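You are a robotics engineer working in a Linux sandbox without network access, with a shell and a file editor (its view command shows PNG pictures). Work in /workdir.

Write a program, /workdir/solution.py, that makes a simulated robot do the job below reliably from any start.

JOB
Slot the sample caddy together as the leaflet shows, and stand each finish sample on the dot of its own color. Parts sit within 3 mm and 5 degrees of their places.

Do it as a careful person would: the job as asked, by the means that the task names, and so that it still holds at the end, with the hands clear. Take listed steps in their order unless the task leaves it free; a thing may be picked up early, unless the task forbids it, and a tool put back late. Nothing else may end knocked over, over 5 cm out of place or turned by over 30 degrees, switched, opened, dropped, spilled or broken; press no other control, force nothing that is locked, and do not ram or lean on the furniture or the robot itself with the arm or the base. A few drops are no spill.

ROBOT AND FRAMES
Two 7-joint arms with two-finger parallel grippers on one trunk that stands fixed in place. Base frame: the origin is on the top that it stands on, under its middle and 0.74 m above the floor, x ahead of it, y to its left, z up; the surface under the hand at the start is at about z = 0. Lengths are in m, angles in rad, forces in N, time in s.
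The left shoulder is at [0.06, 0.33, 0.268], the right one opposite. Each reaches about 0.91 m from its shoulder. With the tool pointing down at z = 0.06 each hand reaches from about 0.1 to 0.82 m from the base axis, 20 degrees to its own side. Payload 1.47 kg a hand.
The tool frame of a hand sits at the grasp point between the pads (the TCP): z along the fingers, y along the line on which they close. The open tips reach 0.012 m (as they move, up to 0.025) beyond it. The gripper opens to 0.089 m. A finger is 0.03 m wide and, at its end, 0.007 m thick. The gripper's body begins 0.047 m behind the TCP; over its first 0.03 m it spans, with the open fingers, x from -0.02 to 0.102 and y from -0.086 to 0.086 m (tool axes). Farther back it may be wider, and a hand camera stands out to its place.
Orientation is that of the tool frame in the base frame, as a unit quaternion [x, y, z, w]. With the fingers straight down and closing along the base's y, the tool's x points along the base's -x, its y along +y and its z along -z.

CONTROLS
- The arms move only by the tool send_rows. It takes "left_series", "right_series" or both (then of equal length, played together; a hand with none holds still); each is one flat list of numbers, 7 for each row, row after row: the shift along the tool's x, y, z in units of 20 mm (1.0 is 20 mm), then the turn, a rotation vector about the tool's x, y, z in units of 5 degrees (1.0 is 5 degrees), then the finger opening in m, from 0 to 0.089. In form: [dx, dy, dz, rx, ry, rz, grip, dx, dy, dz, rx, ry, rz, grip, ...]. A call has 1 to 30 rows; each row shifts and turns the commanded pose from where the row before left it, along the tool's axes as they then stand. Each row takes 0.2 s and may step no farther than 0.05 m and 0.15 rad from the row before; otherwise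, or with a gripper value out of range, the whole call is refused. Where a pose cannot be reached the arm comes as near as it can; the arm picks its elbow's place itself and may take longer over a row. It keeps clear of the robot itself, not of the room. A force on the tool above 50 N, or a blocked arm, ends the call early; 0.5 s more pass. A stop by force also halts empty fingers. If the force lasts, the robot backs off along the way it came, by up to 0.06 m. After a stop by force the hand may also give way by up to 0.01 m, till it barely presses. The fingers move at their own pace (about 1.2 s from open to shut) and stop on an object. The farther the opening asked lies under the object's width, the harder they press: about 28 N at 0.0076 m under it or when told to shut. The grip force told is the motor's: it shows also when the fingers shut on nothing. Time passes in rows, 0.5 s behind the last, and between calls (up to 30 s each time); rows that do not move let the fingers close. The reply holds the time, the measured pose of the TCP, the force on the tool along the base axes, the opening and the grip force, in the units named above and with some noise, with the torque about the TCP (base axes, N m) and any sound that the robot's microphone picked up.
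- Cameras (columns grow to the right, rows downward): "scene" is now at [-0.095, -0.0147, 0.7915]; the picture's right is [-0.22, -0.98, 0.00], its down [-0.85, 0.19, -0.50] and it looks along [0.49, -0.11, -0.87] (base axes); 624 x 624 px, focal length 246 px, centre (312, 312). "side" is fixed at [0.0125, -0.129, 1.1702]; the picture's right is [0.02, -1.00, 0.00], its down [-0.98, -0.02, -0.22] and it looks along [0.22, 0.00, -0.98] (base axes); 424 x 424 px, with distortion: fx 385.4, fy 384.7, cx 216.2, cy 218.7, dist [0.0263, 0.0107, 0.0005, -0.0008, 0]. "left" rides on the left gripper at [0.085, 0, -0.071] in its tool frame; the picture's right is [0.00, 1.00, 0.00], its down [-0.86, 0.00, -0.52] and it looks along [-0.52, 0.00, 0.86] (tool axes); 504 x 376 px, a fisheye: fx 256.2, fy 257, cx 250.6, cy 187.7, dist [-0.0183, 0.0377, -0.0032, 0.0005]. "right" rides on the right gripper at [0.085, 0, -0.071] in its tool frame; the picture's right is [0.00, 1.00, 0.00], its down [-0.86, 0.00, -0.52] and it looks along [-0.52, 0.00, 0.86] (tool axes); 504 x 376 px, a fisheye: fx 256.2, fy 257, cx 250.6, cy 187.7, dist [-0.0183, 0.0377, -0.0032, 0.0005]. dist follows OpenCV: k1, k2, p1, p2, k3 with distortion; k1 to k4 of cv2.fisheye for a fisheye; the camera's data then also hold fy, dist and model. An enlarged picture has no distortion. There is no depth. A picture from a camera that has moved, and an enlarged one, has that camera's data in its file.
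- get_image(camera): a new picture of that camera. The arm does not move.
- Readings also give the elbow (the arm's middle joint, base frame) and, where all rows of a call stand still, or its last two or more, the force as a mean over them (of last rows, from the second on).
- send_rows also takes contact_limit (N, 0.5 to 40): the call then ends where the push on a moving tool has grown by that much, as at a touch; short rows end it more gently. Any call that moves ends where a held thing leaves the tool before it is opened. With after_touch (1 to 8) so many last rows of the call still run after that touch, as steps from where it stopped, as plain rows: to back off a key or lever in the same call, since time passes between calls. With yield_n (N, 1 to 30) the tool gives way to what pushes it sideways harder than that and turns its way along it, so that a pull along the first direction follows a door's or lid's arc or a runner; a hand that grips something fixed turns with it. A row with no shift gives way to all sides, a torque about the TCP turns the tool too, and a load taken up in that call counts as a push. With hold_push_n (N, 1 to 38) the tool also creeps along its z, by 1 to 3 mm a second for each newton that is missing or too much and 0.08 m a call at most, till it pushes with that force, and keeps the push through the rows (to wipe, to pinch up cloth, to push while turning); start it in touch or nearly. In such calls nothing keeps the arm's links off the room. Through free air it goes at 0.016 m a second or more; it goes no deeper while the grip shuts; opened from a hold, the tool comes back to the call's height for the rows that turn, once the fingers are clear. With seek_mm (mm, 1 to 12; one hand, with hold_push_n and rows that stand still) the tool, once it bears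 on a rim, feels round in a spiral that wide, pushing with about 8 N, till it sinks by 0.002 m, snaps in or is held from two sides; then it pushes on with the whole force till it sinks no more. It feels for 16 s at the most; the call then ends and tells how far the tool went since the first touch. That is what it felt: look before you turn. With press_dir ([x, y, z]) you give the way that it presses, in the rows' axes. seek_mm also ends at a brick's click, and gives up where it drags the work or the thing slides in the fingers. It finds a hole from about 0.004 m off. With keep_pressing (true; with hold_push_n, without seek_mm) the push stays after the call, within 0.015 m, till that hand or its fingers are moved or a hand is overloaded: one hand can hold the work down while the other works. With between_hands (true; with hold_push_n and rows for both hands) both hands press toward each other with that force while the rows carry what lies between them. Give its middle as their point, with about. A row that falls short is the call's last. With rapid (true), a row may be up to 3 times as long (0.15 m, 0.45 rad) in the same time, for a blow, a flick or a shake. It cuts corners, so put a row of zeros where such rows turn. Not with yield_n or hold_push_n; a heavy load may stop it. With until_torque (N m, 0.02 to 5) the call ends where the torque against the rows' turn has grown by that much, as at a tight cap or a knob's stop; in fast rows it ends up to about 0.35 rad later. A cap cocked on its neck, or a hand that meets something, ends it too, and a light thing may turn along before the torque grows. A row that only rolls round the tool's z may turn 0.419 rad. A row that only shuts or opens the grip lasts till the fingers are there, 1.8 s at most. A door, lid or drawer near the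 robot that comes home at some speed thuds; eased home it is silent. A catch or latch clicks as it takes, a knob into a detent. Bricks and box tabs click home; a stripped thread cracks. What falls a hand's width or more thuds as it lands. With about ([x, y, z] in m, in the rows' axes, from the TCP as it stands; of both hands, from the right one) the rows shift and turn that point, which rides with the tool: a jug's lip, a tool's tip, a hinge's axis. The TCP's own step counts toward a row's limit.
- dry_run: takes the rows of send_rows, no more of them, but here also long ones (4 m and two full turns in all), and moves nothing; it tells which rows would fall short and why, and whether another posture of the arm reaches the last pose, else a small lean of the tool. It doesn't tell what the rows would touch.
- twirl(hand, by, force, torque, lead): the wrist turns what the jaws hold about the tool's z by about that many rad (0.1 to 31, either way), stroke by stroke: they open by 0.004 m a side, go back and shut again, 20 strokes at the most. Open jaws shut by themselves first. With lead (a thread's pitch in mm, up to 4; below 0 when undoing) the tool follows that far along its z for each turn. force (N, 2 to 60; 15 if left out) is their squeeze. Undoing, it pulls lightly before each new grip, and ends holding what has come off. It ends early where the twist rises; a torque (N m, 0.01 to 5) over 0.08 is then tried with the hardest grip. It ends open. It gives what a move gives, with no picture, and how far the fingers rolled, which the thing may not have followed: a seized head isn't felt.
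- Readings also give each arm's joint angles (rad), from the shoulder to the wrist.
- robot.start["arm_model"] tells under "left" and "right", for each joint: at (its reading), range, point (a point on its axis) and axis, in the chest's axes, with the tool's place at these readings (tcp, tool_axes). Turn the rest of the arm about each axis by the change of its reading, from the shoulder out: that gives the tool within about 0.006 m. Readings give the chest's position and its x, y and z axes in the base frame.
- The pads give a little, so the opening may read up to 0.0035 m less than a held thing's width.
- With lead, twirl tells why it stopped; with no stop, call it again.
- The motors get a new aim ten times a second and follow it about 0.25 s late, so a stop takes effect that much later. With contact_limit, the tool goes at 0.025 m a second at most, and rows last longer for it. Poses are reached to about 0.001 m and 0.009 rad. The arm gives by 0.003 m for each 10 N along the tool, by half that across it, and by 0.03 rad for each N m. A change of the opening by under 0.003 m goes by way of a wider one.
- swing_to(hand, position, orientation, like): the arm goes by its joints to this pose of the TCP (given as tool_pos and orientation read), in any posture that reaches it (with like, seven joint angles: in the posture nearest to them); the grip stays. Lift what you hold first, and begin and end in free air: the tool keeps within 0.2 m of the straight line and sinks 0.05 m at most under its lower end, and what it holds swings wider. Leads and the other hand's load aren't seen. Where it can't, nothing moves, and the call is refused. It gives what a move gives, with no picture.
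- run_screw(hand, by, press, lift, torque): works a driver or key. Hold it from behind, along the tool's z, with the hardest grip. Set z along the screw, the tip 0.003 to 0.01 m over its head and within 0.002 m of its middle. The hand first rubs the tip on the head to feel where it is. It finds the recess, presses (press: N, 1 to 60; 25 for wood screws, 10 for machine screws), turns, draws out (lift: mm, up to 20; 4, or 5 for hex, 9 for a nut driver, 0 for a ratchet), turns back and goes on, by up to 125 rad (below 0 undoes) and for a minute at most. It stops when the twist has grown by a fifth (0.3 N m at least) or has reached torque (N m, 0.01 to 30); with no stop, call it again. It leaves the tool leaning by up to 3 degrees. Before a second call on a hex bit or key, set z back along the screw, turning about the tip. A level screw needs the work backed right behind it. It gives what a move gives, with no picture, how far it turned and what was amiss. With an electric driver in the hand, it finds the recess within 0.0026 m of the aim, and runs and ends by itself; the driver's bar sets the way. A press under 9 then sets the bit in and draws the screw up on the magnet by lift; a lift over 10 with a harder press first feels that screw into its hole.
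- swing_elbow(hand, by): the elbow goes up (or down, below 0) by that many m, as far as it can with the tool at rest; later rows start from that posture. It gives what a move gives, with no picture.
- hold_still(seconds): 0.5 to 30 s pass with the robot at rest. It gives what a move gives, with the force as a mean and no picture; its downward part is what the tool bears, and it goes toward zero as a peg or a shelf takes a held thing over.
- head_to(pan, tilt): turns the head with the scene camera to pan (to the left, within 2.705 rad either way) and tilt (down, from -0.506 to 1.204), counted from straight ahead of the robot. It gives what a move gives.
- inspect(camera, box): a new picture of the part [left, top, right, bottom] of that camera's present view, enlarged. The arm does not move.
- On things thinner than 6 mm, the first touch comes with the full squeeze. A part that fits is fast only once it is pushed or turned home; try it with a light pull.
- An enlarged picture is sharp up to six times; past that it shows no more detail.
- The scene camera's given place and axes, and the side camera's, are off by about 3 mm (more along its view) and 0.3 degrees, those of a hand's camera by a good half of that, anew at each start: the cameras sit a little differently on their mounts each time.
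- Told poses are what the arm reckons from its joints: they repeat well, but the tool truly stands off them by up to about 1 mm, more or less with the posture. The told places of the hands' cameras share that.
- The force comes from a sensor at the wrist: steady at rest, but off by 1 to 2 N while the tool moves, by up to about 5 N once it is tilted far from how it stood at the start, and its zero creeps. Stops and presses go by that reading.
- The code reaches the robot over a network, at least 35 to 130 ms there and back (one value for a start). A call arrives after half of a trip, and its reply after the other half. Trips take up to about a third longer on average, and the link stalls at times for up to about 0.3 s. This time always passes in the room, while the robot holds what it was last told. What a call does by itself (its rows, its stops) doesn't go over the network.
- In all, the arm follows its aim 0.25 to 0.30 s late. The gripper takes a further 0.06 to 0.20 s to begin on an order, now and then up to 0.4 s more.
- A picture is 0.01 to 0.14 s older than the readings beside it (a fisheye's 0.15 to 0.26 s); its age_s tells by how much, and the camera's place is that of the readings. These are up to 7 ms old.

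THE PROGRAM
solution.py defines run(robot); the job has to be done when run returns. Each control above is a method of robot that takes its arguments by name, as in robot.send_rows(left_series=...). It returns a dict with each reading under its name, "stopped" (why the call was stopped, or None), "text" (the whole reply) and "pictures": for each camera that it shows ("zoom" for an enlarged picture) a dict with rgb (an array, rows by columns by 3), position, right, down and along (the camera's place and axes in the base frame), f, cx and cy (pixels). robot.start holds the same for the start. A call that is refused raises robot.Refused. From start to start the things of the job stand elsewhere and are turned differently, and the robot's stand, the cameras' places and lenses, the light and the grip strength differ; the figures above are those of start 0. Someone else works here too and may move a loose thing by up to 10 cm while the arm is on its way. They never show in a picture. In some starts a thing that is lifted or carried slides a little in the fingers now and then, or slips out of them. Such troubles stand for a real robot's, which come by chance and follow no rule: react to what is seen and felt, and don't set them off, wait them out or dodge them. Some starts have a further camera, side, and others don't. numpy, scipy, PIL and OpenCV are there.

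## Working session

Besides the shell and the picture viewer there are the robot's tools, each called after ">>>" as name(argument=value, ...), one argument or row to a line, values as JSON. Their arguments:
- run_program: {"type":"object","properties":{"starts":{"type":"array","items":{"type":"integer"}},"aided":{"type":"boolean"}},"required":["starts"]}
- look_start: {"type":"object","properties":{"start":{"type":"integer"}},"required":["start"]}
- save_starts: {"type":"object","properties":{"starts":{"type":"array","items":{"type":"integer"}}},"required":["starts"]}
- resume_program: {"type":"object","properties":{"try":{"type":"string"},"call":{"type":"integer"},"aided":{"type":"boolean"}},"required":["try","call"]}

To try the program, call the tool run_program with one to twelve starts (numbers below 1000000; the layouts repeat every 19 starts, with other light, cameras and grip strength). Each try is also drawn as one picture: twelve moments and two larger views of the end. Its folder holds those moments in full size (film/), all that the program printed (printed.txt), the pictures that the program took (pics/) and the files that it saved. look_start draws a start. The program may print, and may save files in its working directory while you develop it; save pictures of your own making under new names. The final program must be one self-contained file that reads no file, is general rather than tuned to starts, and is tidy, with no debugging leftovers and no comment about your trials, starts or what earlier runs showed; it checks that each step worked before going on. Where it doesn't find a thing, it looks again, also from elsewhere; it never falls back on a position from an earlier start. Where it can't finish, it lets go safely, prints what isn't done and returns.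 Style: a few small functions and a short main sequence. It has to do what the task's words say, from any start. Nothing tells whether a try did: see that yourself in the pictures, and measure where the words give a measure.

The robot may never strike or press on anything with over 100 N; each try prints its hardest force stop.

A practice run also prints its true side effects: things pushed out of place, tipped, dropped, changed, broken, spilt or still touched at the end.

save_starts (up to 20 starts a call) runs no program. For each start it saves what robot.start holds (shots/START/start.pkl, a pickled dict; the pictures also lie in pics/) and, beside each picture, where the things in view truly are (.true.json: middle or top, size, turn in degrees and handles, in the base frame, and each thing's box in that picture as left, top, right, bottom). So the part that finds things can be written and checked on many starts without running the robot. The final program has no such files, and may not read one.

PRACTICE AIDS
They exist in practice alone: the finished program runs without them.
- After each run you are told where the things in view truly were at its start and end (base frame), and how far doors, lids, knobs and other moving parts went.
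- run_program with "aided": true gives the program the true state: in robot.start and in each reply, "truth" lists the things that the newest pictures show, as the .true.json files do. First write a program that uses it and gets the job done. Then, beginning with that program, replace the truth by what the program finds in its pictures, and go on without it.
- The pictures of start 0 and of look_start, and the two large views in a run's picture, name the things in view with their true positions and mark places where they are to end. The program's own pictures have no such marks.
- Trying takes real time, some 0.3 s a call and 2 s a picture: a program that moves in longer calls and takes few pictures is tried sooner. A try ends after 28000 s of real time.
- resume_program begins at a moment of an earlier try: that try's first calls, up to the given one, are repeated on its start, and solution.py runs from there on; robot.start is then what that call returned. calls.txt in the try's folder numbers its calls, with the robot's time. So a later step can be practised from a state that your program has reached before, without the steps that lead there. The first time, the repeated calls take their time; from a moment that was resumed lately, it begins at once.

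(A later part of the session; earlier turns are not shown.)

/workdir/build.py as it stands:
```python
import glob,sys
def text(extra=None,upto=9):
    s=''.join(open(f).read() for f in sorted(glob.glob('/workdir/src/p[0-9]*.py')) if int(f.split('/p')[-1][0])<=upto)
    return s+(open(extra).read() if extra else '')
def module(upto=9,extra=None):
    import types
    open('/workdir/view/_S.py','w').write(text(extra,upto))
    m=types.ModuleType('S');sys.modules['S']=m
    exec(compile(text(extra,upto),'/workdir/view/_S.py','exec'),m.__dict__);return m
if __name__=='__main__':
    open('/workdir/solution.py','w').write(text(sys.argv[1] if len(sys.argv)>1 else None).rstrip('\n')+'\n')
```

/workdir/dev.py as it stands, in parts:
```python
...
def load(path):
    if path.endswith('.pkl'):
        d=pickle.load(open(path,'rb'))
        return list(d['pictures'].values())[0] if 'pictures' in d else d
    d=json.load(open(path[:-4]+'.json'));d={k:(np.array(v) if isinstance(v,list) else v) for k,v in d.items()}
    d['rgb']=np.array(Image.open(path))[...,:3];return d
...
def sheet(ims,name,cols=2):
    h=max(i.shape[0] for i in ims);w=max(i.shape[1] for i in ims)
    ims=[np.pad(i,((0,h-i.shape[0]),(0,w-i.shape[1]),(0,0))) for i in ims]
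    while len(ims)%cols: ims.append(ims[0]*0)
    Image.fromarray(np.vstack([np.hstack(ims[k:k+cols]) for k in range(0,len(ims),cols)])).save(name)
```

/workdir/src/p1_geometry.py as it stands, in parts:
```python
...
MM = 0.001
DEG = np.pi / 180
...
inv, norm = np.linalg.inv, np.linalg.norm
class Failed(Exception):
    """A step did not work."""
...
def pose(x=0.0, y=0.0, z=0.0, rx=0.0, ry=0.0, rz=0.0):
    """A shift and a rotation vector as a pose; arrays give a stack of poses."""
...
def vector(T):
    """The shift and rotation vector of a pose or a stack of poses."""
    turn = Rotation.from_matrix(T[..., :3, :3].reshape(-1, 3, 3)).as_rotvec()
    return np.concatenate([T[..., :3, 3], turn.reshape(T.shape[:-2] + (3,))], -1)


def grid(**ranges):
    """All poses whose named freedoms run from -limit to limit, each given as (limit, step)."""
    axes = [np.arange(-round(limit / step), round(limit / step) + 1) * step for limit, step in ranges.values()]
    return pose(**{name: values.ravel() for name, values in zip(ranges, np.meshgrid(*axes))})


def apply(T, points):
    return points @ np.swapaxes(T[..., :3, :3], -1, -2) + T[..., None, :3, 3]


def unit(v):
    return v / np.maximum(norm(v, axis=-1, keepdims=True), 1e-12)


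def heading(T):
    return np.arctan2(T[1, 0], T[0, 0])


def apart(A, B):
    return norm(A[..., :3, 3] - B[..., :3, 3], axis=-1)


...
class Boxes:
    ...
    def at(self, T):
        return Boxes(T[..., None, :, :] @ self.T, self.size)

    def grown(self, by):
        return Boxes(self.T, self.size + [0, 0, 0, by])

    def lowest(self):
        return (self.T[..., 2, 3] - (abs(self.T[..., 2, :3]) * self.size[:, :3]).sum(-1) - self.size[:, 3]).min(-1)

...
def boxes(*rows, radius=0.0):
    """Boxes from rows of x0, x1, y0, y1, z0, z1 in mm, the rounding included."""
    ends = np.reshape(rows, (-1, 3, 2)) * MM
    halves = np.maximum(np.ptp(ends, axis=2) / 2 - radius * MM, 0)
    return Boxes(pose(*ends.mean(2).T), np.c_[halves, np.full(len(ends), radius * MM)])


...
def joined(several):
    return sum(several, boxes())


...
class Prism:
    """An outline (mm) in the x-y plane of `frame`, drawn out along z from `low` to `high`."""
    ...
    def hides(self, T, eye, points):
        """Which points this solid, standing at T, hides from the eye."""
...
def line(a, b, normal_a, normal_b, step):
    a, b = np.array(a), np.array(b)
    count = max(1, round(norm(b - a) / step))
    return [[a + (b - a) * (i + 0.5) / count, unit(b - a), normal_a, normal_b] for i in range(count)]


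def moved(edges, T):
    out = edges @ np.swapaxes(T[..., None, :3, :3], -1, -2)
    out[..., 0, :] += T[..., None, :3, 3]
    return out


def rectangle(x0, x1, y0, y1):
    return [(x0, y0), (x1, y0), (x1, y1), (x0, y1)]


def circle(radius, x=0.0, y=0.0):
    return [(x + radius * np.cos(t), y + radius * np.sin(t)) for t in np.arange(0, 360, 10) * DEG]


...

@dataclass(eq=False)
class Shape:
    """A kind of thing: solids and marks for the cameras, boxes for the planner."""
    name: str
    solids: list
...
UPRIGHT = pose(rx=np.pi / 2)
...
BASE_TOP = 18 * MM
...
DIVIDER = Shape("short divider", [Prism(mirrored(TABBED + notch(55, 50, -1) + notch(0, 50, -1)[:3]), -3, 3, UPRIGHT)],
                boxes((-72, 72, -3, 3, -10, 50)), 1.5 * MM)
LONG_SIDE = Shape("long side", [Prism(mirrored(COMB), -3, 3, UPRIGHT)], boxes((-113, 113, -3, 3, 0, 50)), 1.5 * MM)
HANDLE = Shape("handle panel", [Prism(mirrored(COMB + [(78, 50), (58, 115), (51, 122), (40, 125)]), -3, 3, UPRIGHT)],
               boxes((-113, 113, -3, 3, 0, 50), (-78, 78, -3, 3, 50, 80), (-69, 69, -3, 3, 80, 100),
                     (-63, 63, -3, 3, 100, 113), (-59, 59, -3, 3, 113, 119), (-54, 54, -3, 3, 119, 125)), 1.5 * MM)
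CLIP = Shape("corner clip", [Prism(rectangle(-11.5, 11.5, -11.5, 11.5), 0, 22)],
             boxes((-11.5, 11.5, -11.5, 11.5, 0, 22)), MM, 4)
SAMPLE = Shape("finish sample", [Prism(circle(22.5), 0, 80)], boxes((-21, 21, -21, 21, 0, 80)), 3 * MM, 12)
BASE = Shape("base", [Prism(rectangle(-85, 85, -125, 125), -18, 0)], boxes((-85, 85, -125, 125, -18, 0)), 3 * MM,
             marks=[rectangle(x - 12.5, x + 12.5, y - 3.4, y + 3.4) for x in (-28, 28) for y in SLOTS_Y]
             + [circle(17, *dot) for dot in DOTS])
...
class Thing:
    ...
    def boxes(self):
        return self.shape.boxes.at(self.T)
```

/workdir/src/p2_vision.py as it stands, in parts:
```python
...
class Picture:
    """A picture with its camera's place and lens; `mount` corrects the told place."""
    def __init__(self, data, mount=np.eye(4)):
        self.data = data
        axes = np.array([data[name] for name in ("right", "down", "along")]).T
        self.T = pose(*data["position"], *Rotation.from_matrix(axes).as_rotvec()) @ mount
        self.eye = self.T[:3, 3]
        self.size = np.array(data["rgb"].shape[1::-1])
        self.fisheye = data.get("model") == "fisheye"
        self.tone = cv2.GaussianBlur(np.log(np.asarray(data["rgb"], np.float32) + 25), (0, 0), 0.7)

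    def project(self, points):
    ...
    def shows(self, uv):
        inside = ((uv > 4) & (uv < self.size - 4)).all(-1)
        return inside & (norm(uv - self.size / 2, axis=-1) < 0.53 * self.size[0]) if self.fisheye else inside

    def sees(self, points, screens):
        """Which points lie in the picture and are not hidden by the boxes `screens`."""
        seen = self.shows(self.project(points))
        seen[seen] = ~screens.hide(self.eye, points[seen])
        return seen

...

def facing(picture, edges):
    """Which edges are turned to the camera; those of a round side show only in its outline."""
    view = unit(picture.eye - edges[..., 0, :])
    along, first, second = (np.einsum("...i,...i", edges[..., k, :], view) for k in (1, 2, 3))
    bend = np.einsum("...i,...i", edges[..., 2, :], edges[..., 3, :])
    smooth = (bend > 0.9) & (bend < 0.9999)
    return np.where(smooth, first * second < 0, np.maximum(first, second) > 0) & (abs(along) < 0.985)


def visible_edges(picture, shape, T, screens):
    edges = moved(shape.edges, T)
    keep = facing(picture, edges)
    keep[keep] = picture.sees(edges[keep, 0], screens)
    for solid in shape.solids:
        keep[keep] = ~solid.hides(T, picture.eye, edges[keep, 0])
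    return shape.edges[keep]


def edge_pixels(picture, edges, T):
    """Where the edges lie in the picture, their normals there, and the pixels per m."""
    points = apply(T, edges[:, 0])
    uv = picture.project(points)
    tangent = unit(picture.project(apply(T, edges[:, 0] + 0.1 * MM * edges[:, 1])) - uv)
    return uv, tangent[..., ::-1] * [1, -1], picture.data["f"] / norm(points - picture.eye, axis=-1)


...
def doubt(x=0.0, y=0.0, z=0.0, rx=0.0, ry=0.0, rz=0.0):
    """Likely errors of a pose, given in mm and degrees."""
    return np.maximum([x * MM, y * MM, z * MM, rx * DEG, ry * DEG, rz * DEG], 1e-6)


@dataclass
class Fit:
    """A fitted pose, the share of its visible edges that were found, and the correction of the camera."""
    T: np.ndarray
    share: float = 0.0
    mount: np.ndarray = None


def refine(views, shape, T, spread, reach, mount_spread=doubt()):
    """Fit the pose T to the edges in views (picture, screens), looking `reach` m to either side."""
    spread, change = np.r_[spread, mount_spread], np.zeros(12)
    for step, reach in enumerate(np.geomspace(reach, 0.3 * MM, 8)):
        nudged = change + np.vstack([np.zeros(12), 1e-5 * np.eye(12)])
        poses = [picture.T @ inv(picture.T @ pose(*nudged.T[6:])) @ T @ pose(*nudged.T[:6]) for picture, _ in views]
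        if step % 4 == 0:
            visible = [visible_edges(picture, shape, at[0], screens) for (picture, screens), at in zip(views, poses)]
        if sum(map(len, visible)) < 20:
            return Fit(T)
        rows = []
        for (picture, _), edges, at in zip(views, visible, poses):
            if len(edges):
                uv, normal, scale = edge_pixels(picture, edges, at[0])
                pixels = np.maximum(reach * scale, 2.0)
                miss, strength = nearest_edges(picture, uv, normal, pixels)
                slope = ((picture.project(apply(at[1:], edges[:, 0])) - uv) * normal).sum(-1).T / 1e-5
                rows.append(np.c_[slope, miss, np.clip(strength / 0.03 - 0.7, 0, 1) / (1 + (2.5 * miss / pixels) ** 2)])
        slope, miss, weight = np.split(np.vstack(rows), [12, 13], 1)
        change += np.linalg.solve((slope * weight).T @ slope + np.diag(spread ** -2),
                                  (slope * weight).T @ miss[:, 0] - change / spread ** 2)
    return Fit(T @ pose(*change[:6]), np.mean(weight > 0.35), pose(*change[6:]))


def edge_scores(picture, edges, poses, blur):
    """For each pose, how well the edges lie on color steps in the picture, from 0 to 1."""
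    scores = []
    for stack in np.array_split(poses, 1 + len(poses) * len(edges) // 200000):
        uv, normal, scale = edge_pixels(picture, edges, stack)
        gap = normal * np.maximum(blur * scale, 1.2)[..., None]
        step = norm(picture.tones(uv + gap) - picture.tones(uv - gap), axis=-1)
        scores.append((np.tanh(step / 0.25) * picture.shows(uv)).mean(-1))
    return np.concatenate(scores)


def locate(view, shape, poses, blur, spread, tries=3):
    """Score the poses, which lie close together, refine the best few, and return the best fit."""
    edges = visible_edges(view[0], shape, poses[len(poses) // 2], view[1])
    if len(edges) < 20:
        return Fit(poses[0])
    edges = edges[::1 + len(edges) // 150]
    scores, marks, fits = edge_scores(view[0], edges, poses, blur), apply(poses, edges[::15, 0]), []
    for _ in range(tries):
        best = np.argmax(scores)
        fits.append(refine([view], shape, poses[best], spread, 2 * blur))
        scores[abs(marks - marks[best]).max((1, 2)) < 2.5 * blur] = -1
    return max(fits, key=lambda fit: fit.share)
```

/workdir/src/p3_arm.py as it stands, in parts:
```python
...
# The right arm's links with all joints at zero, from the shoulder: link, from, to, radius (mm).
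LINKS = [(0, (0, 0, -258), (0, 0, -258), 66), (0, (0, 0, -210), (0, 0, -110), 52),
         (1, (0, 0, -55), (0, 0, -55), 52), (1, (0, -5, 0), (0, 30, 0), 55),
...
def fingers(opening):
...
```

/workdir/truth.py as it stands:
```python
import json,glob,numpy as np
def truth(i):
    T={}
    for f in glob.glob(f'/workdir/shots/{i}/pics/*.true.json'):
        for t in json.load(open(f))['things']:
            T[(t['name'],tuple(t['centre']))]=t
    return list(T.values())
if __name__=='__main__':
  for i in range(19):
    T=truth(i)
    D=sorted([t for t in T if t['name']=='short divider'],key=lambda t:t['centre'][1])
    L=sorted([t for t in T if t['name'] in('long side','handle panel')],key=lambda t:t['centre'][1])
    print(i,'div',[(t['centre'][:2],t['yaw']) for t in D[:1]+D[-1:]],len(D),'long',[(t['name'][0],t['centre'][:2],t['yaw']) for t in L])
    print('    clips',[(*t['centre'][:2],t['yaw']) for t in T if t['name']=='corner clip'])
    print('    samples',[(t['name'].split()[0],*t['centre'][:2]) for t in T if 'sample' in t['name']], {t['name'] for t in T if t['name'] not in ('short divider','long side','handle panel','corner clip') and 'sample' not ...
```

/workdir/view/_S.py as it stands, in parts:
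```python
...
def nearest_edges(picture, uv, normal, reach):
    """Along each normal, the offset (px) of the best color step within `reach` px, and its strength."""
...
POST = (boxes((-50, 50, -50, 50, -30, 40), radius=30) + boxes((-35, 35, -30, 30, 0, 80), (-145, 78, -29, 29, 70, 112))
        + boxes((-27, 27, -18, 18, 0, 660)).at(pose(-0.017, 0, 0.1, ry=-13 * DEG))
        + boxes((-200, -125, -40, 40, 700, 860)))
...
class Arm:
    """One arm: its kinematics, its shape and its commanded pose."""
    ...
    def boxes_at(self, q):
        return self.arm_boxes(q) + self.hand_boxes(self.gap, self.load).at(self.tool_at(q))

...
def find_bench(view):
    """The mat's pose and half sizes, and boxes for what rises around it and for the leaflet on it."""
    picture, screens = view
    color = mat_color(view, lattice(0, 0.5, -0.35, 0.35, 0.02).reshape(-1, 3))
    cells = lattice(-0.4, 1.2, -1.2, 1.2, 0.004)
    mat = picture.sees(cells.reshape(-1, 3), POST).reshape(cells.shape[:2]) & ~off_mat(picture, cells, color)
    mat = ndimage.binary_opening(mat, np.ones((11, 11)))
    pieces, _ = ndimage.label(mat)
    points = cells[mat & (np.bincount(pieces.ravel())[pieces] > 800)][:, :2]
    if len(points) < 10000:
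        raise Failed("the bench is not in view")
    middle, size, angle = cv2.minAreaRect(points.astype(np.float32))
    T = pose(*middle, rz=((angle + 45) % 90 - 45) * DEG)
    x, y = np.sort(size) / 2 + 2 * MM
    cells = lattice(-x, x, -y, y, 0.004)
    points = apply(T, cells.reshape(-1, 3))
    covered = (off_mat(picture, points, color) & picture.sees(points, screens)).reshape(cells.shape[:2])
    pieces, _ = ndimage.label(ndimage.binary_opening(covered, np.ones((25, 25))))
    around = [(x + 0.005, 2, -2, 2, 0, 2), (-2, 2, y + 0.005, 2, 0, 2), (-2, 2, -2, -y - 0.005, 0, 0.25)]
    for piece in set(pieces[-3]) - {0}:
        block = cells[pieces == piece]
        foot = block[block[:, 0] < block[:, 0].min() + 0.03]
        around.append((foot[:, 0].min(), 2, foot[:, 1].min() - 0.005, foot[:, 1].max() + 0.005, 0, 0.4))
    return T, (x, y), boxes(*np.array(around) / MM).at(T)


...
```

View /workdir/view/a.png

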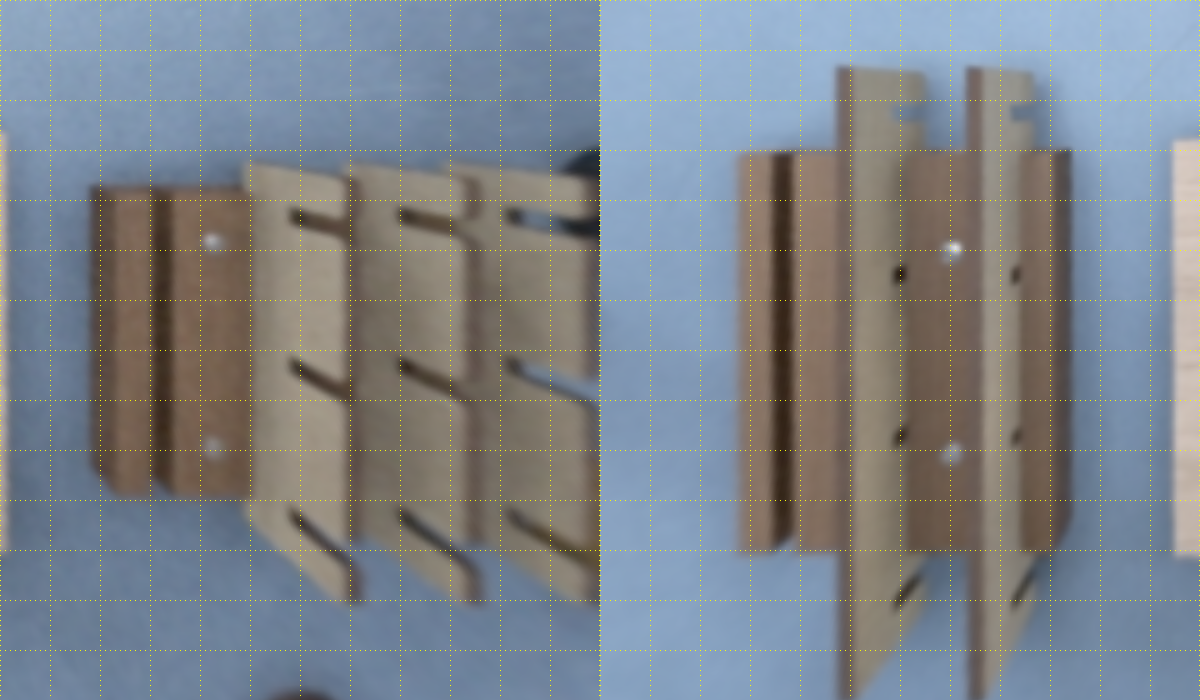

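```bash
cd /workdir && cat > src/p4_bench.py <<'EOF'

# ---------------------------------------------------------------- finding the bench, the base and the parts

COUNTS = {HANDLE: 1, LONG_SIDE: 2, DIVIDER: 4, SAMPLE: 6, CLIP: 4}
RACKS = {DIVIDER: boxes((-62, 62, -22, 22, -16, 8)), LONG_SIDE: boxes((-82, 82, -23, 23, -6, 18))}
RACKS[HANDLE] = RACKS[LONG_SIDE]


def lattice(x0, x1, y0, y1, step, z=0.0):
    return np.stack(np.broadcast_arrays(np.arange(x0, x1, step)[:, None], np.arange(y0, y1, step), z), -1)


def commonest_tone(picture, points, screens):
    """The color that most of the points in view have."""
    points = points.reshape(-1, 3)
    tones = picture.tones(picture.project(points[picture.sees(points, screens)]))
    tones = tones[::1 + len(tones) // 300]
    hues = tones - tones.mean(1, keepdims=True)
    alike = norm(hues[:, None] - hues, axis=-1) < 0.05
    return np.median(tones[alike[np.argmax(alike.sum(1))]], 0) if len(tones) else np.zeros(3)


def tint(picture, points):
    """The colors at the points, taken against the mat's: free of the camera's cast and exposure."""
    return picture.tones(picture.project(points)) - picture.mat


def off_mat(picture, points):
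    change = tint(picture, points)
    light = change.mean(-1)
    return (norm(change - light[..., None], axis=-1) > 0.085) | (light < -0.7) | (light > 0.5)


def find_bench(picture, screens):
    """The mat's pose, points all over it, and boxes for the walls around it and for the leaflet on it."""
    cells = lattice(-0.4, 1.2, -1.2, 1.2, 0.004)
    mat = picture.sees(cells.reshape(-1, 3), POST).reshape(cells.shape[:2]) & ~off_mat(picture, cells)
    pieces, _ = ndimage.label(ndimage.binary_opening(mat, np.ones((11, 11))))
    points = cells[(pieces > 0) & (np.bincount(pieces.ravel())[pieces] > 800)]
    if len(points) < 10000:
        raise Failed("the bench is not in view")
    middle, size, angle = cv2.minAreaRect(points[:, :2].astype(np.float32))
    T, (x, y) = pose(*middle, rz=((angle + 45) % 90 - 45) * DEG), np.sort(size) / 2
    cells = lattice(-x, x, -y, y, 0.004)
    points = apply(T, cells.reshape(-1, 3))
    covered = (off_mat(picture, points) & picture.sees(points, screens)).reshape(cells.shape[:2])
    pieces, _ = ndimage.label(ndimage.binary_opening(covered, np.ones((25, 25))))
    around = [(x + 0.005, 2, -2, 2, 0, 2), (-2, 2, y + 0.005, 2, 0, 2), (-2, 2, -2, -y - 0.005, 0, 0.25)]
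    for piece in set(pieces[-5]) - {0}:
        foot = int(np.median(np.argmax(pieces == piece, 0)[pieces[-5] == piece]))
        edge = cells[foot + 5, pieces[foot + 5] == piece, 1]
        around.append((cells[foot, 0, 0] - 0.005, 2, edge.min() - 0.005, edge.max() + 0.005, 0, 0.4))
    return T, points.reshape(cells.shape), boxes(*np.array(around) / MM).at(T)


def find_base(picture, screens, bench, ground):
    """The light, warm board of the base's size, fitted to its outline, slots and dots."""
    cells = ground + [0, 0, BASE_TOP]
    color = tint(picture, cells)
    wood = ((color[..., 0] - color[..., 2] > 0.55) & (color.mean(-1) > 0)).astype(np.float32)
    patch, turns, scores = lattice(-0.18, 0.181, -0.18, 0.181, 0.004), np.arange(-90, 90, 3) * DEG, []
    for turn in turns:
        beyond = (abs(apply(pose(rz=-turn), patch)[..., :2]) - BASE.boxes.size[0, :2]).max(-1)
        scores.append(cv2.filter2D(wood, -1, np.where(beyond < 0, 1.0, -1.0 * (beyond < 0.02))))
    turn, row, column = np.unravel_index(np.argmax(scores), np.shape(scores))
    poses = (pose(*cells[row, column], rz=heading(bench) + turns[turn])
             @ grid(x=(0.008, 0.002), y=(0.008, 0.002), rz=(3 * DEG, DEG)))
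    return locate((picture, screens), BASE, poses, 3 * MM, doubt(5, 5, 0, 0, 0, 2))


def resting_poses(shape, bench):
    """How a part of this shape may stand on the bench, at the origin."""
    if shape in RACKS:
        return pose(z=-RACKS[shape].lowest(), rz=heading(bench) + np.array([0, np.pi / 2]))
    return pose(rz=np.arange(0, 90, 15 if shape is CLIP else 90) * DEG)


def inner_points(shape):
    """Points well inside the shape's upper part."""
    box = shape.boxes[np.argmax(shape.boxes.size[:, 0])]
    return apply(box.T, np.array(list(itertools.product([-0.6, 0, 0.6], [-0.6, 0.6], [0, 0.7]))) * box.size[:3])


def search(picture, screens, shape, rests, ground):
    """The best fit of the shape to what the picture shows besides the mat and the known boxes `screens`."""
    middle = apply(rests[0], inner_points(shape)).mean(0)
    spots = ground.reshape(-1, 3) + middle
    spots = spots[picture.shows(picture.project(spots)) & off_mat(picture, spots)]
    behind = picture.eye + (spots - picture.eye) * picture.eye[2] / (picture.eye[2] - middle[2])
    spots = spots[picture.sees(behind, screens)] - middle
    poses = (pose(*spots.T)[:, None] @ rests).reshape(-1, 4, 4)
    poses = poses[off_mat(picture, apply(poses, inner_points(shape))).mean(1) > 0.8]
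    best = Fit(rests[0])
    if len(poses):
        edges = shape.edges[moved(shape.edges, rests[0])[:, 0, 2] > 0.026 * (shape in RACKS)]
        scores = edge_scores(picture, edges[::1 + len(edges) // 250], poses, 2.5 * MM)
        for _ in range(5):
            T = poses[np.argmax(scores)]
            scores[apart(poses, T) < 0.012] = -1
            hidden = screens + RACKS.get(shape, boxes()).at(T)
            fit = refine([(picture, hidden)], shape, T, doubt(4, 4, 0, 0, 0, 8 if shape is CLIP else 1), 4 * MM)
            best = max(best, fit, key=lambda fit: fit.score)
    return best

EOF
python3 - <<'EOF'
s=open('/workdir/src/p2_vision.py').read()
old=s[s.index('def edge_scores('):s.index('def locate(')]
new='''def edge_scores(picture, edges, poses, blur):
    """For each pose, how well the edges that face the camera lie on color steps, from 0 to 1."""
    scores = []
    for stack in np.array_split(poses, 1 + len(poses) * len(edges) // 200000):
        uv, normal, scale = edge_pixels(picture, edges, stack)
        gap = normal * np.maximum(blur * scale, 1.2)[..., None]
        step = norm(picture.tones(uv + gap) - picture.tones(uv - gap), axis=-1)
        counted = facing(picture, moved(edges, stack))
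        scores.append((np.tanh(step / 0.25) * picture.shows(uv) * counted).sum(-1) / (1 + counted.sum(-1)))
    return np.concatenate(scores)


'''
s=s.replace(old,new)
old=s[s.index('@dataclass\nclass Fit'):s.index('def refine(')]
new='''@dataclass
class Fit:
    """A fitted pose. Of its edges, `shown` are in view, and of those, `share` were found."""
    T: np.ndarray
    share: float = 0.0
    shown: float = 0.0
    mount: np.ndarray = None

    @property
    def score(self):
        return self.share * min(1, self.shown / 0.5)


'''
s=s.replace(old,new)
s=s.replace("    return Fit(T @ pose(*change[:6]), np.mean(weight > 0.35), pose(*change[6:]))","    turned = sum(facing(picture, moved(shape.edges, T)).sum() for picture, _ in views)\n    return Fit(T @ pose(*change[:6]), np.mean(weight > 0.35), len(weight) / turned, pose(*change[6:]))")
s=s.replace("        self.fisheye = data","        self.mat = np.zeros(3)\n        self.fisheye = data")
open('/workdir/src/p2_vision.py','w').write(s)
EOF
cat > t_scan.py <<'EOF'
import build,pickle,numpy as np,time,cv2,sys
from dev import *
from truth import truth
S=build.module()
class R: pass
for i in map(int,sys.argv[1:]):
    r=R();r.start=pickle.load(open(f'shots/{i}/start.pkl','rb'))
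    A={h:S.Arm(r,h) for h in('left','right')}
    scr=S.joined(a.boxes_at(a.q) for a in A.values())+S.POST
    p=S.Picture(r.start['pictures']['scene']);p.mat=S.commonest_tone(p,S.lattice(0,0.5,-0.35,0.35,0.02),scr)
    bench,ground,walls=S.find_bench(p,scr);base=S.find_base(p,scr,bench,ground)
    T=truth(i)
    for cam in('scene','left','right'):
        t0=time.time()
        p=S.Picture(r.start['pictures'][cam]);p.mat=S.commonest_tone(p,ground[::5,::5],scr)
        known=scr+walls+S.BASE.boxes.at(base.T);line=''
        for shape,n in S.COUNTS.items():
            line+=' '+shape.name.split()[-1][:4]+':'
            for k in range(n+1):
                f=S.search(p,known,shape,S.resting_poses(shape,bench),ground)
                if f.score<0.3: break
                c=[t for t in T if shape.name in t['name']];d=[np.linalg.norm(np.array(t['centre'][:2])-f.T[:2,3])*1e3 for t in c]
                line+=f' {f.share:.2f}/{f.shown:.1f}'+(f'({min(d):.0f})' if min(d)<15 else f'[X{f.T[0,3]:.2f},{f.T[1,3]:.2f}]')
                if f.score<0.6: break
                known=known+shape.boxes.at(f.T)+S.RACKS.get(shape,S.boxes()).at(f.T)
        print(i,cam[0],f'{time.time()-t0:.0f}s',line)
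EOF
python3 t_scan.py 0 2 5 12
```

```text
0 s 8s  pane: 0.73/0.7(1) 0.69/0.7[X0.42,0.04] side: 0.76/0.7(7) 0.74/0.7(6) 0.66/0.6[X0.39,-0.01] divi: 0.75/0.7(2) 0.71/0.7(3) 0.70/0.7(9) 0.64/0.5[X0.53,-0.06] 0.52/0.6[X0.45,-0.02] samp: 1.00/0.7(1) 0.95/0.6[X0.50,0.05] 0.95/0.5(3) 0.95/0.5(5) 0.99/0.8(4) 0.90/1.0(3) 0.74/0.5[X0.41,-0.34] clip: 0.93/0.8(1) 0.88/0.8[X0.32,0.04] 0.84/0.9(1) 0.80/1.0(3) 0.77/0.5[X0.42,-0.41]
0 l 7s  pane: 0.49/0.7[X0.41,0.04] side: 0.76/0.7(1) 0.55/0.7[X0.41,0.04] divi: 0.93/0.7(1) 0.85/0.7(1) 0.83/0.7(2) 0.81/0.6(2) 0.54/0.7[X0.31,0.10] samp: 0.82/0.6(2) 0.81/0.8[X0.50,0.05] 0.78/0.7(2) 0.77/0.5(1) 0.55/0.6[X0.40,-0.37] clip: 0.69/0.8[X0.44,-0.46] 0.62/0.9[X0.44,-0.41] 0.73/0.4[X0.42,-0.38] 0.46/0.8[X0.35,-0.41]
0 r 4s  pane: 0.93/0.6(3) 0.50/0.6[X0.32,-0.37] side: 0.91/0.5(2) 0.89/0.5(1) 0.63/0.7[X0.41,0.05] divi: 0.95/0.7(1) 0.92/0.7(1) 0.99/0.7(1) 0.39/0.6[X0.46,-0.38] samp: 0.85/0.9(7) 0.76/0.7[X0.50,0.05] 0.59/0.9(2) clip: 0.35/1.0[X0.66,-0.77]
2 s 8s  pane: 0.62/0.7(11) 0.78/0.5[X0.34,-0.02] side: 0.62/0.6[X0.43,0.48] 0.55/0.7(5) divi: 0.69/0.6(11) 0.75/0.8(3) 0.56/0.7[X0.33,0.04] samp: 0.91/0.8(6) 0.83/0.9(6) 0.88/0.5(6) 0.77/0.7(7) 0.77/0.6[X0.38,0.41] 0.69/0.6[X0.43,0.40] 0.71/0.5[X0.39,-0.06] clip: 0.90/0.8(6) 0.86/0.9(6) 0.84/0.6(5) 0.70/0.9[X0.25,0.03] 0.69/0.6[X-0.01,0.32]
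2 l 6s  pane: 0.64/0.7[X0.42,0.50] 0.42/0.6[X0.38,0.48] side: 0.51/0.6[X0.42,0.47] divi: 0.91/0.7(2) 0.67/0.6(4) 0.55/0.6[X0.31,0.48] samp: 0.89/0.7(2) 0.98/0.5(2) 0.76/0.7(2) 0.76/0.5(2) 0.55/0.6[X0.39,0.46] clip: 0.70/0.5[X0.34,0.53] 0.67/0.5[X0.32,0.43] 0.54/0.8[X0.40,0.05]
2 r 4s  pane: 0.93/0.4(2) side: 0.48/0.5[X0.41,0.01] divi: 0.37/0.7[X0.41,0.03] samp: 0.87/1.0(4) 0.60/0.7(4) clip: 0.78/0.5[X0.44,0.43] 0.64/0.8[X0.42,0.36] 0.50/0.9[X0.49,0.16]
5 s 7s  pane: 0.89/0.7(6) 0.64/0.7[X0.35,0.29] side: 0.74/0.7(6) 0.66/0.7(7) 0.64/0.4[X0.45,-0.18] divi: 0.72/0.7(10) 0.67/0.7(7) 0.61/0.6[X0.43,-0.18] 0.67/0.5[X0.38,-0.23] 0.45/0.5[X0.43,-0.24] samp: 0.99/0.8(4) 0.97/0.7(9) 0.98/0.6(7) 0.98/0.6[X0.57,0.40] 0.97/0.6(5) 0.86/0.6(5) 0.57/0.5[X0.42,0.21] clip: 0.97/0.9(3) 0.97/0.8(4) 0.84/0.8(4) 0.80/0.7[X-0.02,0.32] 0.75/0.4[X0.46,0.26]
5 l 8s  pane: 0.37/0.7[X0.33,-0.14] side: 0.89/0.7(2) 0.60/0.7[X0.27,0.04] 0.64/0.4[X0.45,-0.24] divi: 0.89/0.7(2) 0.85/0.7(1) 0.84/0.8(2) 0.79/0.6(7) 0.40/0.7[X0.35,-0.14] samp: 0.98/0.6(2) 0.98/0.8(2) 0.88/0.7(2) 0.81/1.0(1) 0.72/0.6(4) 0.42/0.9[X0.43,-0.19] clip: 0.58/0.5[X0.32,0.20]
5 r 5s  pane: 0.37/0.4[X0.49,-0.19] side: 0.49/0.6[X0.40,-0.17] divi: 0.38/0.7[X0.40,-0.22] samp: 0.85/0.8(4) 0.79/0.5(11) 0.78/0.7(5) 0.44/1.0[X0.39,-0.19] clip: 0.73/0.7[X0.44,0.26] 0.70/0.8[X0.44,0.23] 0.55/0.7[X0.42,0.25]
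12 s 7s  pane: 0.83/0.7(3) 0.63/0.6[X0.42,-0.03] side: 0.79/0.7(3) 0.68/0.7(11) 0.57/0.7[X0.43,0.24] divi: 0.75/0.7(3) 0.72/0.7(7) 0.67/0.7(3) 0.66/0.7(11) 0.61/0.7[X0.32,-0.11] samp: 0.95/0.6(5) 0.98/0.6(2) 0.96/0.8[X0.34,0.40] 0.93/0.9(6) 0.86/0.4(2) 0.93/0.8(4) 0.74/0.5[X0.39,-0.20] clip: 0.96/0.8(2) 0.92/0.9(0) 0.89/0.8(2) 0.88/0.9(1) 0.66/0.5[X-0.01,-0.34]
12 l 2s  pane: 0.36/0.7[X0.43,0.20] side: 0.39/0.7[X0.44,0.15] divi: 0.91/0.8(1) 0.89/0.7(1) 0.86/0.7(2) 0.85/0.7(2) 0.36/0.7[X0.44,0.32] samp: 0.95/0.9(2) 0.92/1.0[X0.34,0.40] 0.85/1.0(1) 0.84/0.5(1) 0.36/0.6[X0.53,-0.06] clip: 0.35/0.5[X0.68,0.60]
12 r 1s  pane: side: 0.37/0.7[X0.42,-0.18] divi: 0.35/0.7[X0.42,-0.19] samp: 0.78/0.8(4) 0.48/0.5[X0.40,-0.22] clip: 0.60/0.8[X0.43,-0.18] 0.53/0.7[X0.42,-0.23]
```

```bash
cd /workdir && python3 - <<'EOF'
s=open('src/p1_geometry.py').read()
s=s.replace('''

@dataclass(eq=False)
class Thing:''','''

@dataclass(eq=False)
class Thing:''')
s+='''
def filled_rack(name, length, width, boards):
    """A rack with boards (shape, y, z in mm) standing in it, as one shape; its first box is the rack's own."""
    held = [Thing(shape, pose(0, y * MM, z * MM)) for shape, y, z in boards]
    solids = [Prism(rectangle(-length, length, -width, width), 0, 24)] + [
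        Prism(board.shape.solids[0].outline / MM, -3, 3, board.T @ UPRIGHT) for board in held]
    block = boxes((-length, length, -width, width, 0, 24))
    return Shape(name, solids, joined([block] + [board.boxes for board in held]), 3 * MM), held


RACKS = [filled_rack("divider rack", 60, 78, [(DIVIDER, y, 16) for y in (-60, -20, 20, 60)]),
         filled_rack("panel rack", 80, 63, [(LONG_SIDE, 45, 6), (LONG_SIDE, 0, 6), (HANDLE, -45, 6)])]

'''
open('src/p1_geometry.py','w').write(s)
s=open('src/p4_bench.py').read()
s=s[:s.index('COUNTS =')]+s[s.index('def lattice'):s.index('def resting_poses')]
s+='''def search(picture, screens, shape, rests, ground):
    """The best fit of the shape, in one of the attitudes `rests`, to what is neither mat nor known."""
    box = shape.boxes[0]
    inner = apply(box.T, np.array(list(itertools.product([-0.6, 0, 0.6], repeat=3))) * box.size[:3])
    middle = apply(rests[0], inner).mean(0)
    spots = ground.reshape(-1, 3) + middle
    spots = spots[picture.shows(picture.project(spots)) & off_mat(picture, spots)]
    behind = picture.eye + (spots - picture.eye) * picture.eye[2] / (picture.eye[2] - middle[2])
    poses = (pose(*(spots[picture.sees(behind, screens)] - middle).T)[:, None] @ rests).reshape(-1, 4, 4)
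    poses = poses[off_mat(picture, apply(poses, inner)).mean(1) > 0.85]
    best = Fit(rests[0])
    if len(poses):
        scores = edge_scores(picture, shape.edges[::1 + len(shape.edges) // 400], poses, 2.5 * MM)
        for _ in range(4):
            T = poses[np.argmax(scores)]
            scores[apart(poses, T) < 0.012] = -1
            fit = refine([(picture, screens)], shape, T, doubt(4, 4, 0, 0, 0, 8 if shape is CLIP else 1), 4 * MM)
            best = max(best, fit, key=lambda fit: fit.score)
    return best

'''
open('src/p4_bench.py','w').write(s)
EOF
cat > t_scan.py <<'EOF'
import build,pickle,numpy as np,time,cv2,sys
from dev import *
from truth import truth
S=build.module()
class R: pass
for i in map(int,sys.argv[1:]):
    r=R();r.start=pickle.load(open(f'shots/{i}/start.pkl','rb'))
    A={h:S.Arm(r,h) for h in('left','right')}
    scr=S.joined(a.boxes_at(a.q) for a in A.values())+S.POST
    p=S.Picture(r.start['pictures']['scene']);p.mat=S.commonest_tone(p,S.lattice(0,0.5,-0.35,0.35,0.02),scr)
    bench,ground,walls=S.find_bench(p,scr);base=S.find_base(p,scr,bench,ground)
    T=truth(i)
    TR=[S.pose(*np.mean([t['centre'][:2] for t in T if t['name'] in n],0),rz=-0.1047) for n in (['short divider'],['long side','handle panel'])]
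    for cam in('scene','left','right'):
        t0=time.time()
        p=S.Picture(r.start['pictures'][cam]);p.mat=S.commonest_tone(p,ground[::5,::5],scr)
        known=scr+walls+S.BASE.boxes.at(base.T);line=''
        for (shape,_),tr in zip(S.RACKS,TR):
            f=S.search(p,known,shape,S.pose(rz=S.heading(bench)+np.arange(4)*np.pi/2),ground)
            line+=f' {shape.name[:3]} {f.share:.2f}/{f.shown:.1f}({S.apart(f.T,tr)*1e3:.0f},{np.degrees(S.heading(f.T)):.0f})'
        for (shape,_),tr in zip(S.RACKS,TR): known=known+shape.boxes.at(tr).grown(0.003)
        for shape,n in {S.SAMPLE:6,S.CLIP:4}.items():
            line+=' '+shape.name.split()[-1][:4]+':'
            for k in range(n+1):
                f=S.search(p,known,shape,S.pose(rz=np.arange(0, 90, 15 if shape is S.CLIP else 90) * S.DEG),ground)
                if f.score<0.3: break
                c=[t for t in T if shape.name in t['name']];d=[np.linalg.norm(np.array(t['centre'][:2])-f.T[:2,3])*1e3 for t in c]
                line+=f' {f.share:.2f}/{f.shown:.1f}'+(f'({min(d):.0f})' if min(d)<15 else f'[X{f.T[0,3]:.2f},{f.T[1,3]:.2f}]')
                if f.score<0.6: break
                known=known+shape.boxes.at(f.T).grown(0.003)
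        print(i,cam[0],f'{time.time()-t0:.0f}s',line)
EOF
(python3 t_scan.py 0 1 2 3 > view/o1.txt &  python3 t_scan.py 5 7 12 14 > view/o2.txt; wait); cat view/o1.txt view/o2.txt
```

```text
0 s 9s  div 0.74/0.7(2,-5) pan 0.74/0.7(2,-6) samp: 1.00/0.7(1) 0.97/0.6(1) 0.96/0.9[X0.50,0.05] 0.93/0.5(4) 0.99/0.8(4) 0.97/0.7(4) 0.73/0.6[X0.40,-0.35] clip: 0.92/0.8(1) 0.84/0.9(1) 0.80/1.0(3) 0.70/0.7[X-0.01,-0.35] 0.69/0.7[X-0.02,0.32]
0 l 5s  div 0.87/0.7(1,-6) pan 0.88/0.4(1,-6) samp: 0.82/0.8(3) 0.82/0.6(2) 0.81/0.8[X0.50,0.05] 0.77/0.5(1) clip: 0.69/0.8[X0.51,-0.57] 0.69/0.4[X0.50,-0.56]
0 r 4s  div 0.94/0.7(1,-6) pan 0.92/0.6(1,-6) samp: 0.85/0.9(7) 0.82/1.0[X0.50,0.05] 0.59/0.9(2) clip: 0.54/0.8[X0.51,-0.41]
1 s 7s  div 0.80/0.7(8,-6) pan 0.36/0.2(510,-5) samp: 0.98/0.8[X0.55,0.20] 0.97/0.7(11) 0.99/0.6(11) 0.96/0.7(6) 0.95/0.9(8) 0.68/0.6[X0.61,-0.02] 0.93/0.5(11) clip: 0.92/0.9(7) 0.91/0.9(6) 0.65/0.5[X-0.01,-0.33] 0.84/0.2[X0.70,-0.05]
1 l 6s  div 0.86/0.5(1,-6) pan 0.32/0.4(534,-6) samp: 0.65/0.7[X0.54,0.20] 0.64/0.7(2) 0.56/0.7(2) clip: 0.69/0.9[X0.79,-0.04] 0.59/0.8[X0.66,-0.02]
1 r 3s  div 0.34/0.6(466,-7) pan 0.82/0.4(2,-6) samp: 0.88/0.6(2) 0.65/0.7(8) 0.53/0.8(5) clip: 0.42/0.7[X0.50,-0.30]
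2 s 6s  div 0.73/0.5(5,-6) pan 0.77/0.7(6,-6) samp: 0.88/0.9(6) 0.95/0.7(6) 0.84/0.9(7) 0.84/0.9(8) 0.62/0.4[X0.44,0.46] clip: 0.90/0.8(6) 0.86/0.9(6) 0.82/0.6(5) 0.69/0.6[X-0.01,0.32] 0.96/0.2[X0.48,0.47]
2 l 4s  div 0.81/0.7(2,-6) pan 0.35/0.6(493,-6) samp: 0.98/0.5(2) 0.88/0.9(2) 0.76/0.7(2) 0.76/0.5(2) 0.42/0.5[X0.52,0.08] clip: 1.00/0.6(3) 0.81/0.5[X0.83,0.78] 0.54/0.6[X0.83,0.76]
2 r 3s  div 0.34/0.4(497,-6) pan 0.85/0.3(1,-6) samp: 0.87/1.0(4) 0.60/0.7(4) clip: 0.53/0.7[X0.53,0.18]
3 s 15s  div 0.75/0.6(6,-5) pan 0.82/0.7(5,-6) samp: 0.94/0.8(6) 1.00/0.5(5) 0.93/1.0(6) 0.99/0.8(5) 0.71/0.7[X0.63,-0.02] 0.69/1.0[X0.63,-0.08] 0.74/0.7[X0.59,0.03] clip: 0.95/0.7(4) 0.87/0.8(5) 0.85/1.0(4) 0.85/0.7(4) 0.88/0.4[X0.76,-0.01]
3 l 11s  div 0.86/0.6(3,-6) pan 0.33/0.7(452,-5) samp: 0.80/1.0(8) 0.69/1.0(2) 0.50/0.5[X0.59,-0.02] clip: 0.74/0.7[X0.61,-0.07] 0.72/0.8[X0.65,-0.06] 0.73/0.9[X0.66,-0.17] 0.72/0.7[X0.63,-0.02] 0.62/0.7[X0.65,-0.12]
3 r 24s  div 0.95/0.6(2,-6) pan 0.82/0.6(2,-6) samp: 0.59/0.7(8) clip: 0.72/0.9[X0.64,0.04] 0.81/0.9[X0.65,-0.08] 0.80/1.0[X0.62,-0.02] 0.56/0.9[X0.61,-0.09]
5 s 7s  div 0.75/0.7(7,-6) pan 0.79/0.7(5,-6) samp: 0.97/0.6(5) 0.99/1.0(7) 0.96/0.8(12) 0.98/0.6[X0.57,0.40] 0.96/0.8(5) 0.85/0.8(5) 0.67/0.4[X0.43,0.21] clip: 0.97/0.9(3) 0.97/0.8(4) 0.84/0.8(4) 0.70/0.8[X-0.02,0.34] 0.62/0.6[X-0.01,-0.32]
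5 l 10s  div 0.86/0.7(2,-6) pan 0.87/0.5(1,-6) samp: 0.98/0.8(2) 0.88/0.7(2) 0.99/0.8(2) 0.81/1.0(1) 0.80/0.9(4) 0.93/0.3[X0.57,0.39] clip: 0.68/0.7[X0.57,0.41] 0.60/0.6[X0.58,0.39] 0.63/0.9[X0.82,0.42] 0.57/0.6[X0.56,0.16]
5 r 3s  div 0.21/0.6(500,-6) pan 0.90/0.4(3,-6) samp: 0.83/0.6(5) 0.79/0.5(11) 0.75/0.6(4) clip: 0.50/0.7[X0.72,-0.54]
7 s 6s  div 0.77/0.6(2,-5) pan 0.84/0.7(6,-6) samp: 0.99/0.9(8) 0.96/0.9(4) 1.00/0.7(3) 0.98/0.8(4) 0.86/0.7(5) 0.45/0.6[X-0.01,0.31] clip: 0.94/0.8(7) 0.93/0.9(3) 0.90/1.0(4) 0.89/0.9(8) 0.75/0.6[X-0.01,0.34]
7 l 2s  div 0.84/0.7(2,-6) pan 0.38/0.5(496,-6) samp: 0.93/1.0(3) 0.89/0.8(1) 0.39/0.8[X0.54,0.19] clip: 0.58/0.6[X0.55,0.20]
7 r 5s  div 0.94/0.5(5,-6) pan 0.92/0.4(3,-6) samp: 0.67/0.6(4) 0.59/0.6(3) clip: 0.96/1.3(1) 0.49/0.7[X0.53,0.29]
12 s 7s  div 0.72/0.7(4,-5) pan 0.77/0.7(2,-6) samp: 0.96/0.9(4) 0.88/0.9(2) 0.92/0.7(2) 0.85/0.5[X0.34,0.41] 0.93/0.8(4) 0.80/0.8(4) 0.51/0.5[X-0.01,-0.33] clip: 0.96/0.8(2) 0.94/0.8(1) 0.89/0.8(2) 0.81/0.9(0) 0.69/1.0[X-0.02,-0.33]
12 l 3s  div 0.87/0.7(2,174) pan 0.28/0.6(498,-7) samp: 0.95/0.9(2) 0.92/1.0[X0.34,0.40] 0.87/0.8(1) 0.85/1.0(1) clip: 0.78/0.3[X0.84,0.58]
12 r 1s  div 0.13/0.3(344,-96) pan 0.15/0.3(249,-5) samp: 0.78/0.8(4) clip: 0.36/0.6[X0.68,-0.65]
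14 s 6s  div 0.78/0.7(6,174) pan 0.81/0.6(6,-6) samp: 1.00/0.7(7) 0.96/0.8(5) 0.97/0.7(8) 1.00/0.6(6) 0.95/0.8(7) 0.60/0.5[X0.36,-0.35] clip: 0.92/1.0(4) 0.59/0.6[X-0.01,0.33]
14 l 3s  div 0.84/0.7(2,174) pan 0.40/0.6(501,-6) samp: 0.92/0.7(1) 0.78/0.7(4) 0.76/0.5(2) clip: 0.58/0.6[X0.22,0.19]
14 r 4s  div 0.92/0.5(3,174) pan 0.93/0.4(2,-6) samp: 0.70/0.7(4) 1.00/0.3(4) clip: 0.94/0.6(2) 0.44/0.8[X0.47,0.25]
```

```bash
cd /workdir && python3 - <<'EOF'
s=open('src/p2_vision.py').read()
old=s[s.index('def facing('):s.index('def edge_pixels(')]
new='''def facing(picture, edges):
    """Which edges are turned to the camera, and which of them are marks or part of the outline."""
    view = unit(picture.eye - edges[..., 0, :])
    along, first, second = (np.einsum("...i,...i", edges[..., k, :], view) for k in (1, 2, 3))
    bend = np.einsum("...i,...i", edges[..., 2, :], edges[..., 3, :])
    front = (np.maximum(first, second) > 0) & (abs(along) < 0.985)
    outline = front & ((first * second < 0) | (bend > 0.9999))
    return outline | (front & (bend < 0.9)), outline


def visible_edges(picture, shape, T, screens):
    edges = moved(shape.edges, T)
    keep, _ = facing(picture, edges)
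    keep[keep] = picture.sees(edges[keep, 0], screens)
    for solid in shape.solids:
        keep[keep] = ~solid.hides(T, picture.eye, edges[keep, 0])
    return shape.edges[keep]


'''
s=s.replace(old,new)
s=s.replace("counted = facing(picture, moved(edges, stack))","counted, _ = facing(picture, moved(edges, stack))")
old=s[s.index("    turned = sum("):s.index('def edge_scores(')]
new='''    outline = np.concatenate([facing(picture, moved(edges, T))[1] for (picture, _), edges in zip(views, visible)])
    whole = sum(facing(picture, moved(shape.edges, T))[1].sum() for picture, _ in views)
    share = np.sum(weight[outline] > 0.35) / (1 + outline.sum())
    return Fit(T @ pose(*change[:6]), share, outline.sum() / whole, pose(*change[6:]))


'''
s=s.replace(old,new).replace("Of its edges, `shown` are in view, and of those, `share` were found.","Of its outline, the part `shown` is in view, and of that, `share` was found.")
open('src/p2_vision.py','w').write(s)
s=open('src/p3_arm.py').read()
s=s.replace("(0, (0, 0, -210), (0, 0, -110), 52),","(0, (-68, 0, -228), (-68, 0, -228), 28),\n         (0, (0, 0, -210), (0, 0, -110), 52),")
open('src/p3_arm.py','w').write(s)
EOF
cat > t1.py <<'EOF'
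import build,pickle,numpy as np,time,cv2
from dev import *
S=build.module();np.set_printoptions(suppress=True,precision=2,linewidth=200)
o=pickle.load(open('runs/009_start5/out.pkl','rb'))
K=np.array([1e3]*3+[57.3]*3)
B=S.pose(0.3535,0.013,0.018,rz=-0.1047)
views=[(S.Picture(r['pictures']['right']),(S.BODY+S.fingers(0.089)).at(r['tool'])) for r in o['cal']]
for v in views:
    f=S.locate(v,S.BASE,B@S.grid(x=(0.008,0.002),y=(0.008,0.002)),0.002,S.doubt(5,5,5,1,1,1));print(S.vector(f.T)*K,f.share,f.shown)
for sel in ([0,1,2,3],[0,2],[1,3],[0,1,2]):
  for zs in (0,2):
    t=time.time();f=S.refine([views[k] for k in sel],S.BASE,B,S.doubt(5,5,zs,0.1,0.1,1),0.005,S.doubt(2,2,4,0.2,0.2,0.2));print(sel,S.vector(f.T)*K,S.vector(f.mount)*K,round(f.share,2),round(time.time()-t,1))
f=S.refine(views,S.BASE,B,S.doubt(5,5,0,0,0,1),0.005,S.doubt(2,2,4,0.2,0.2,0.2))
for r,v in zip(o['cal'],views):
    g=S.refine([(S.Picture(r['pictures']['right'],f.mount),v[1])],S.BASE,f.T,S.doubt(5,5,5,1,1,1),0.002);print(S.vector(g.T)*K,g.share, S.vector(S.inv(r['tool'])@v[0].T)*K)
EOF
python3 t1.py
```

```text
[350.68  11.14  19.19  -0.18   0.54  -5.88] 0.9800613496932515 0.9923780487804879
[348.95  12.97  17.73  -0.52   0.93  -6.16] 0.9669291338582677 0.9664634146341463
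[349.63  14.16  18.2   -0.45  -0.4   -5.83] 0.9619482496194824 1.0
[350.58  12.41  18.14   0.14  -0.4   -5.94] 0.971830985915493 0.9725609756097561
[0, 1, 2, 3] [350.03  12.66  18.    -0.12  -0.04  -5.9 ] [ 1.27 -1.07  0.64 -0.23 -0.01 -0.01] 0.93 0.1
[0, 1, 2, 3] [350.02  12.66  18.97  -0.12  -0.04  -5.9 ] [ 1.28 -0.59 -0.19 -0.23 -0.01 -0.01] 0.93 0.1
[0, 2] [350.41  12.61  18.    -0.12   0.    -5.85] [ 2.59 -1.57  0.26 -0.27 -0.17 -0.14] 0.97 0.0
[0, 2] [350.41  12.61  18.61  -0.12   0.    -5.86] [ 2.6  -1.28 -0.26 -0.27 -0.17 -0.14] 0.97 0.0
[1, 3] [349.63  12.71  18.    -0.03   0.05  -5.99] [-0.95  0.67  0.38  0.03  0.31  0.2 ] 0.97 0.0
[1, 3] [349.63  12.71  17.82  -0.03   0.05  -5.99] [-0.95  0.58  0.54  0.03  0.31  0.2 ] 0.97 0.0
[0, 1, 2] [350.34  12.84  18.    -0.22   0.04  -5.88] [ 2.5  -0.98  0.36 -0.2  -0.17 -0.11] 0.97 0.1
[0, 1, 2] [350.34  12.84  18.43  -0.22   0.04  -5.88] [ 2.5  -0.78 -0.01 -0.2  -0.17 -0.11] 0.97 0.1
[350.95  12.42  18.36  -0.11   0.51  -5.95] 0.9710365853658537 [ 85.09   1.   -70.02 -24.21 -24.53  87.61]
[350.22  13.11  16.97  -0.71   0.81  -6.16] 0.9622047244094488 [ 85.13  -0.39 -69.1  -24.32 -24.51  87.73]
[349.74  12.88  17.48  -0.56  -0.19  -5.83] 0.9634703196347032 [ 84.26  -0.48 -69.07 -24.52 -24.46  87.5 ]
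[349.29  12.34  17.39   0.35  -0.3   -5.94] 0.971830985915493 [ 84.78   0.99 -69.51 -24.42 -24.39  87.61]
```

```bash
cd /workdir && cat > t1.py <<'EOF'
import build,pickle,numpy as np,time,cv2
from dev import *
S=build.module();np.set_printoptions(suppress=True,precision=2,linewidth=200)
o=pickle.load(open('runs/009_start5/out.pkl','rb'))
B=S.pose(0.3535,0.013,0.018,rz=-0.1047)
views=[(S.Picture(r['pictures']['right']),(S.BODY+S.fingers(0.089)).at(r['tool'])) for r in o['cal']]
ims=[]
for v in views[:2]:
    f=S.locate(v,S.BASE,B@S.grid(x=(0.008,0.002),y=(0.008,0.002)),0.002,S.doubt(5,5,5,1,1,1))
    p=v[0];e=S.visible_edges(p,S.BASE,f.T,v[1]);uv,n,s=S.edge_pixels(p,e,f.T);m,st=S.nearest_edges(p,uv,n,np.full(len(uv),2.0))
    sc=3.5;im=cv2.resize(p.data['rgb'],None,fx=sc,fy=sc,interpolation=cv2.INTER_CUBIC)
    for a,b,c in zip(uv,n,m): cv2.line(im,tuple((a*sc).astype(int)),tuple((a*sc+b*c*20).astype(int)),(255,0,0),1);cv2.circle(im,tuple((a*sc).astype(int)),1,(0,255,0),-1)
    lo=(uv.min(0)*sc-30).astype(int).clip(0);hi=(uv.max(0)*sc+30).astype(int)
    ims.append(im[lo[1]:hi[1],lo[0]:hi[0]])
sheet(ims,'view/a.png',2)
EOF
python3 t1.py
```

```text
(no output)
```

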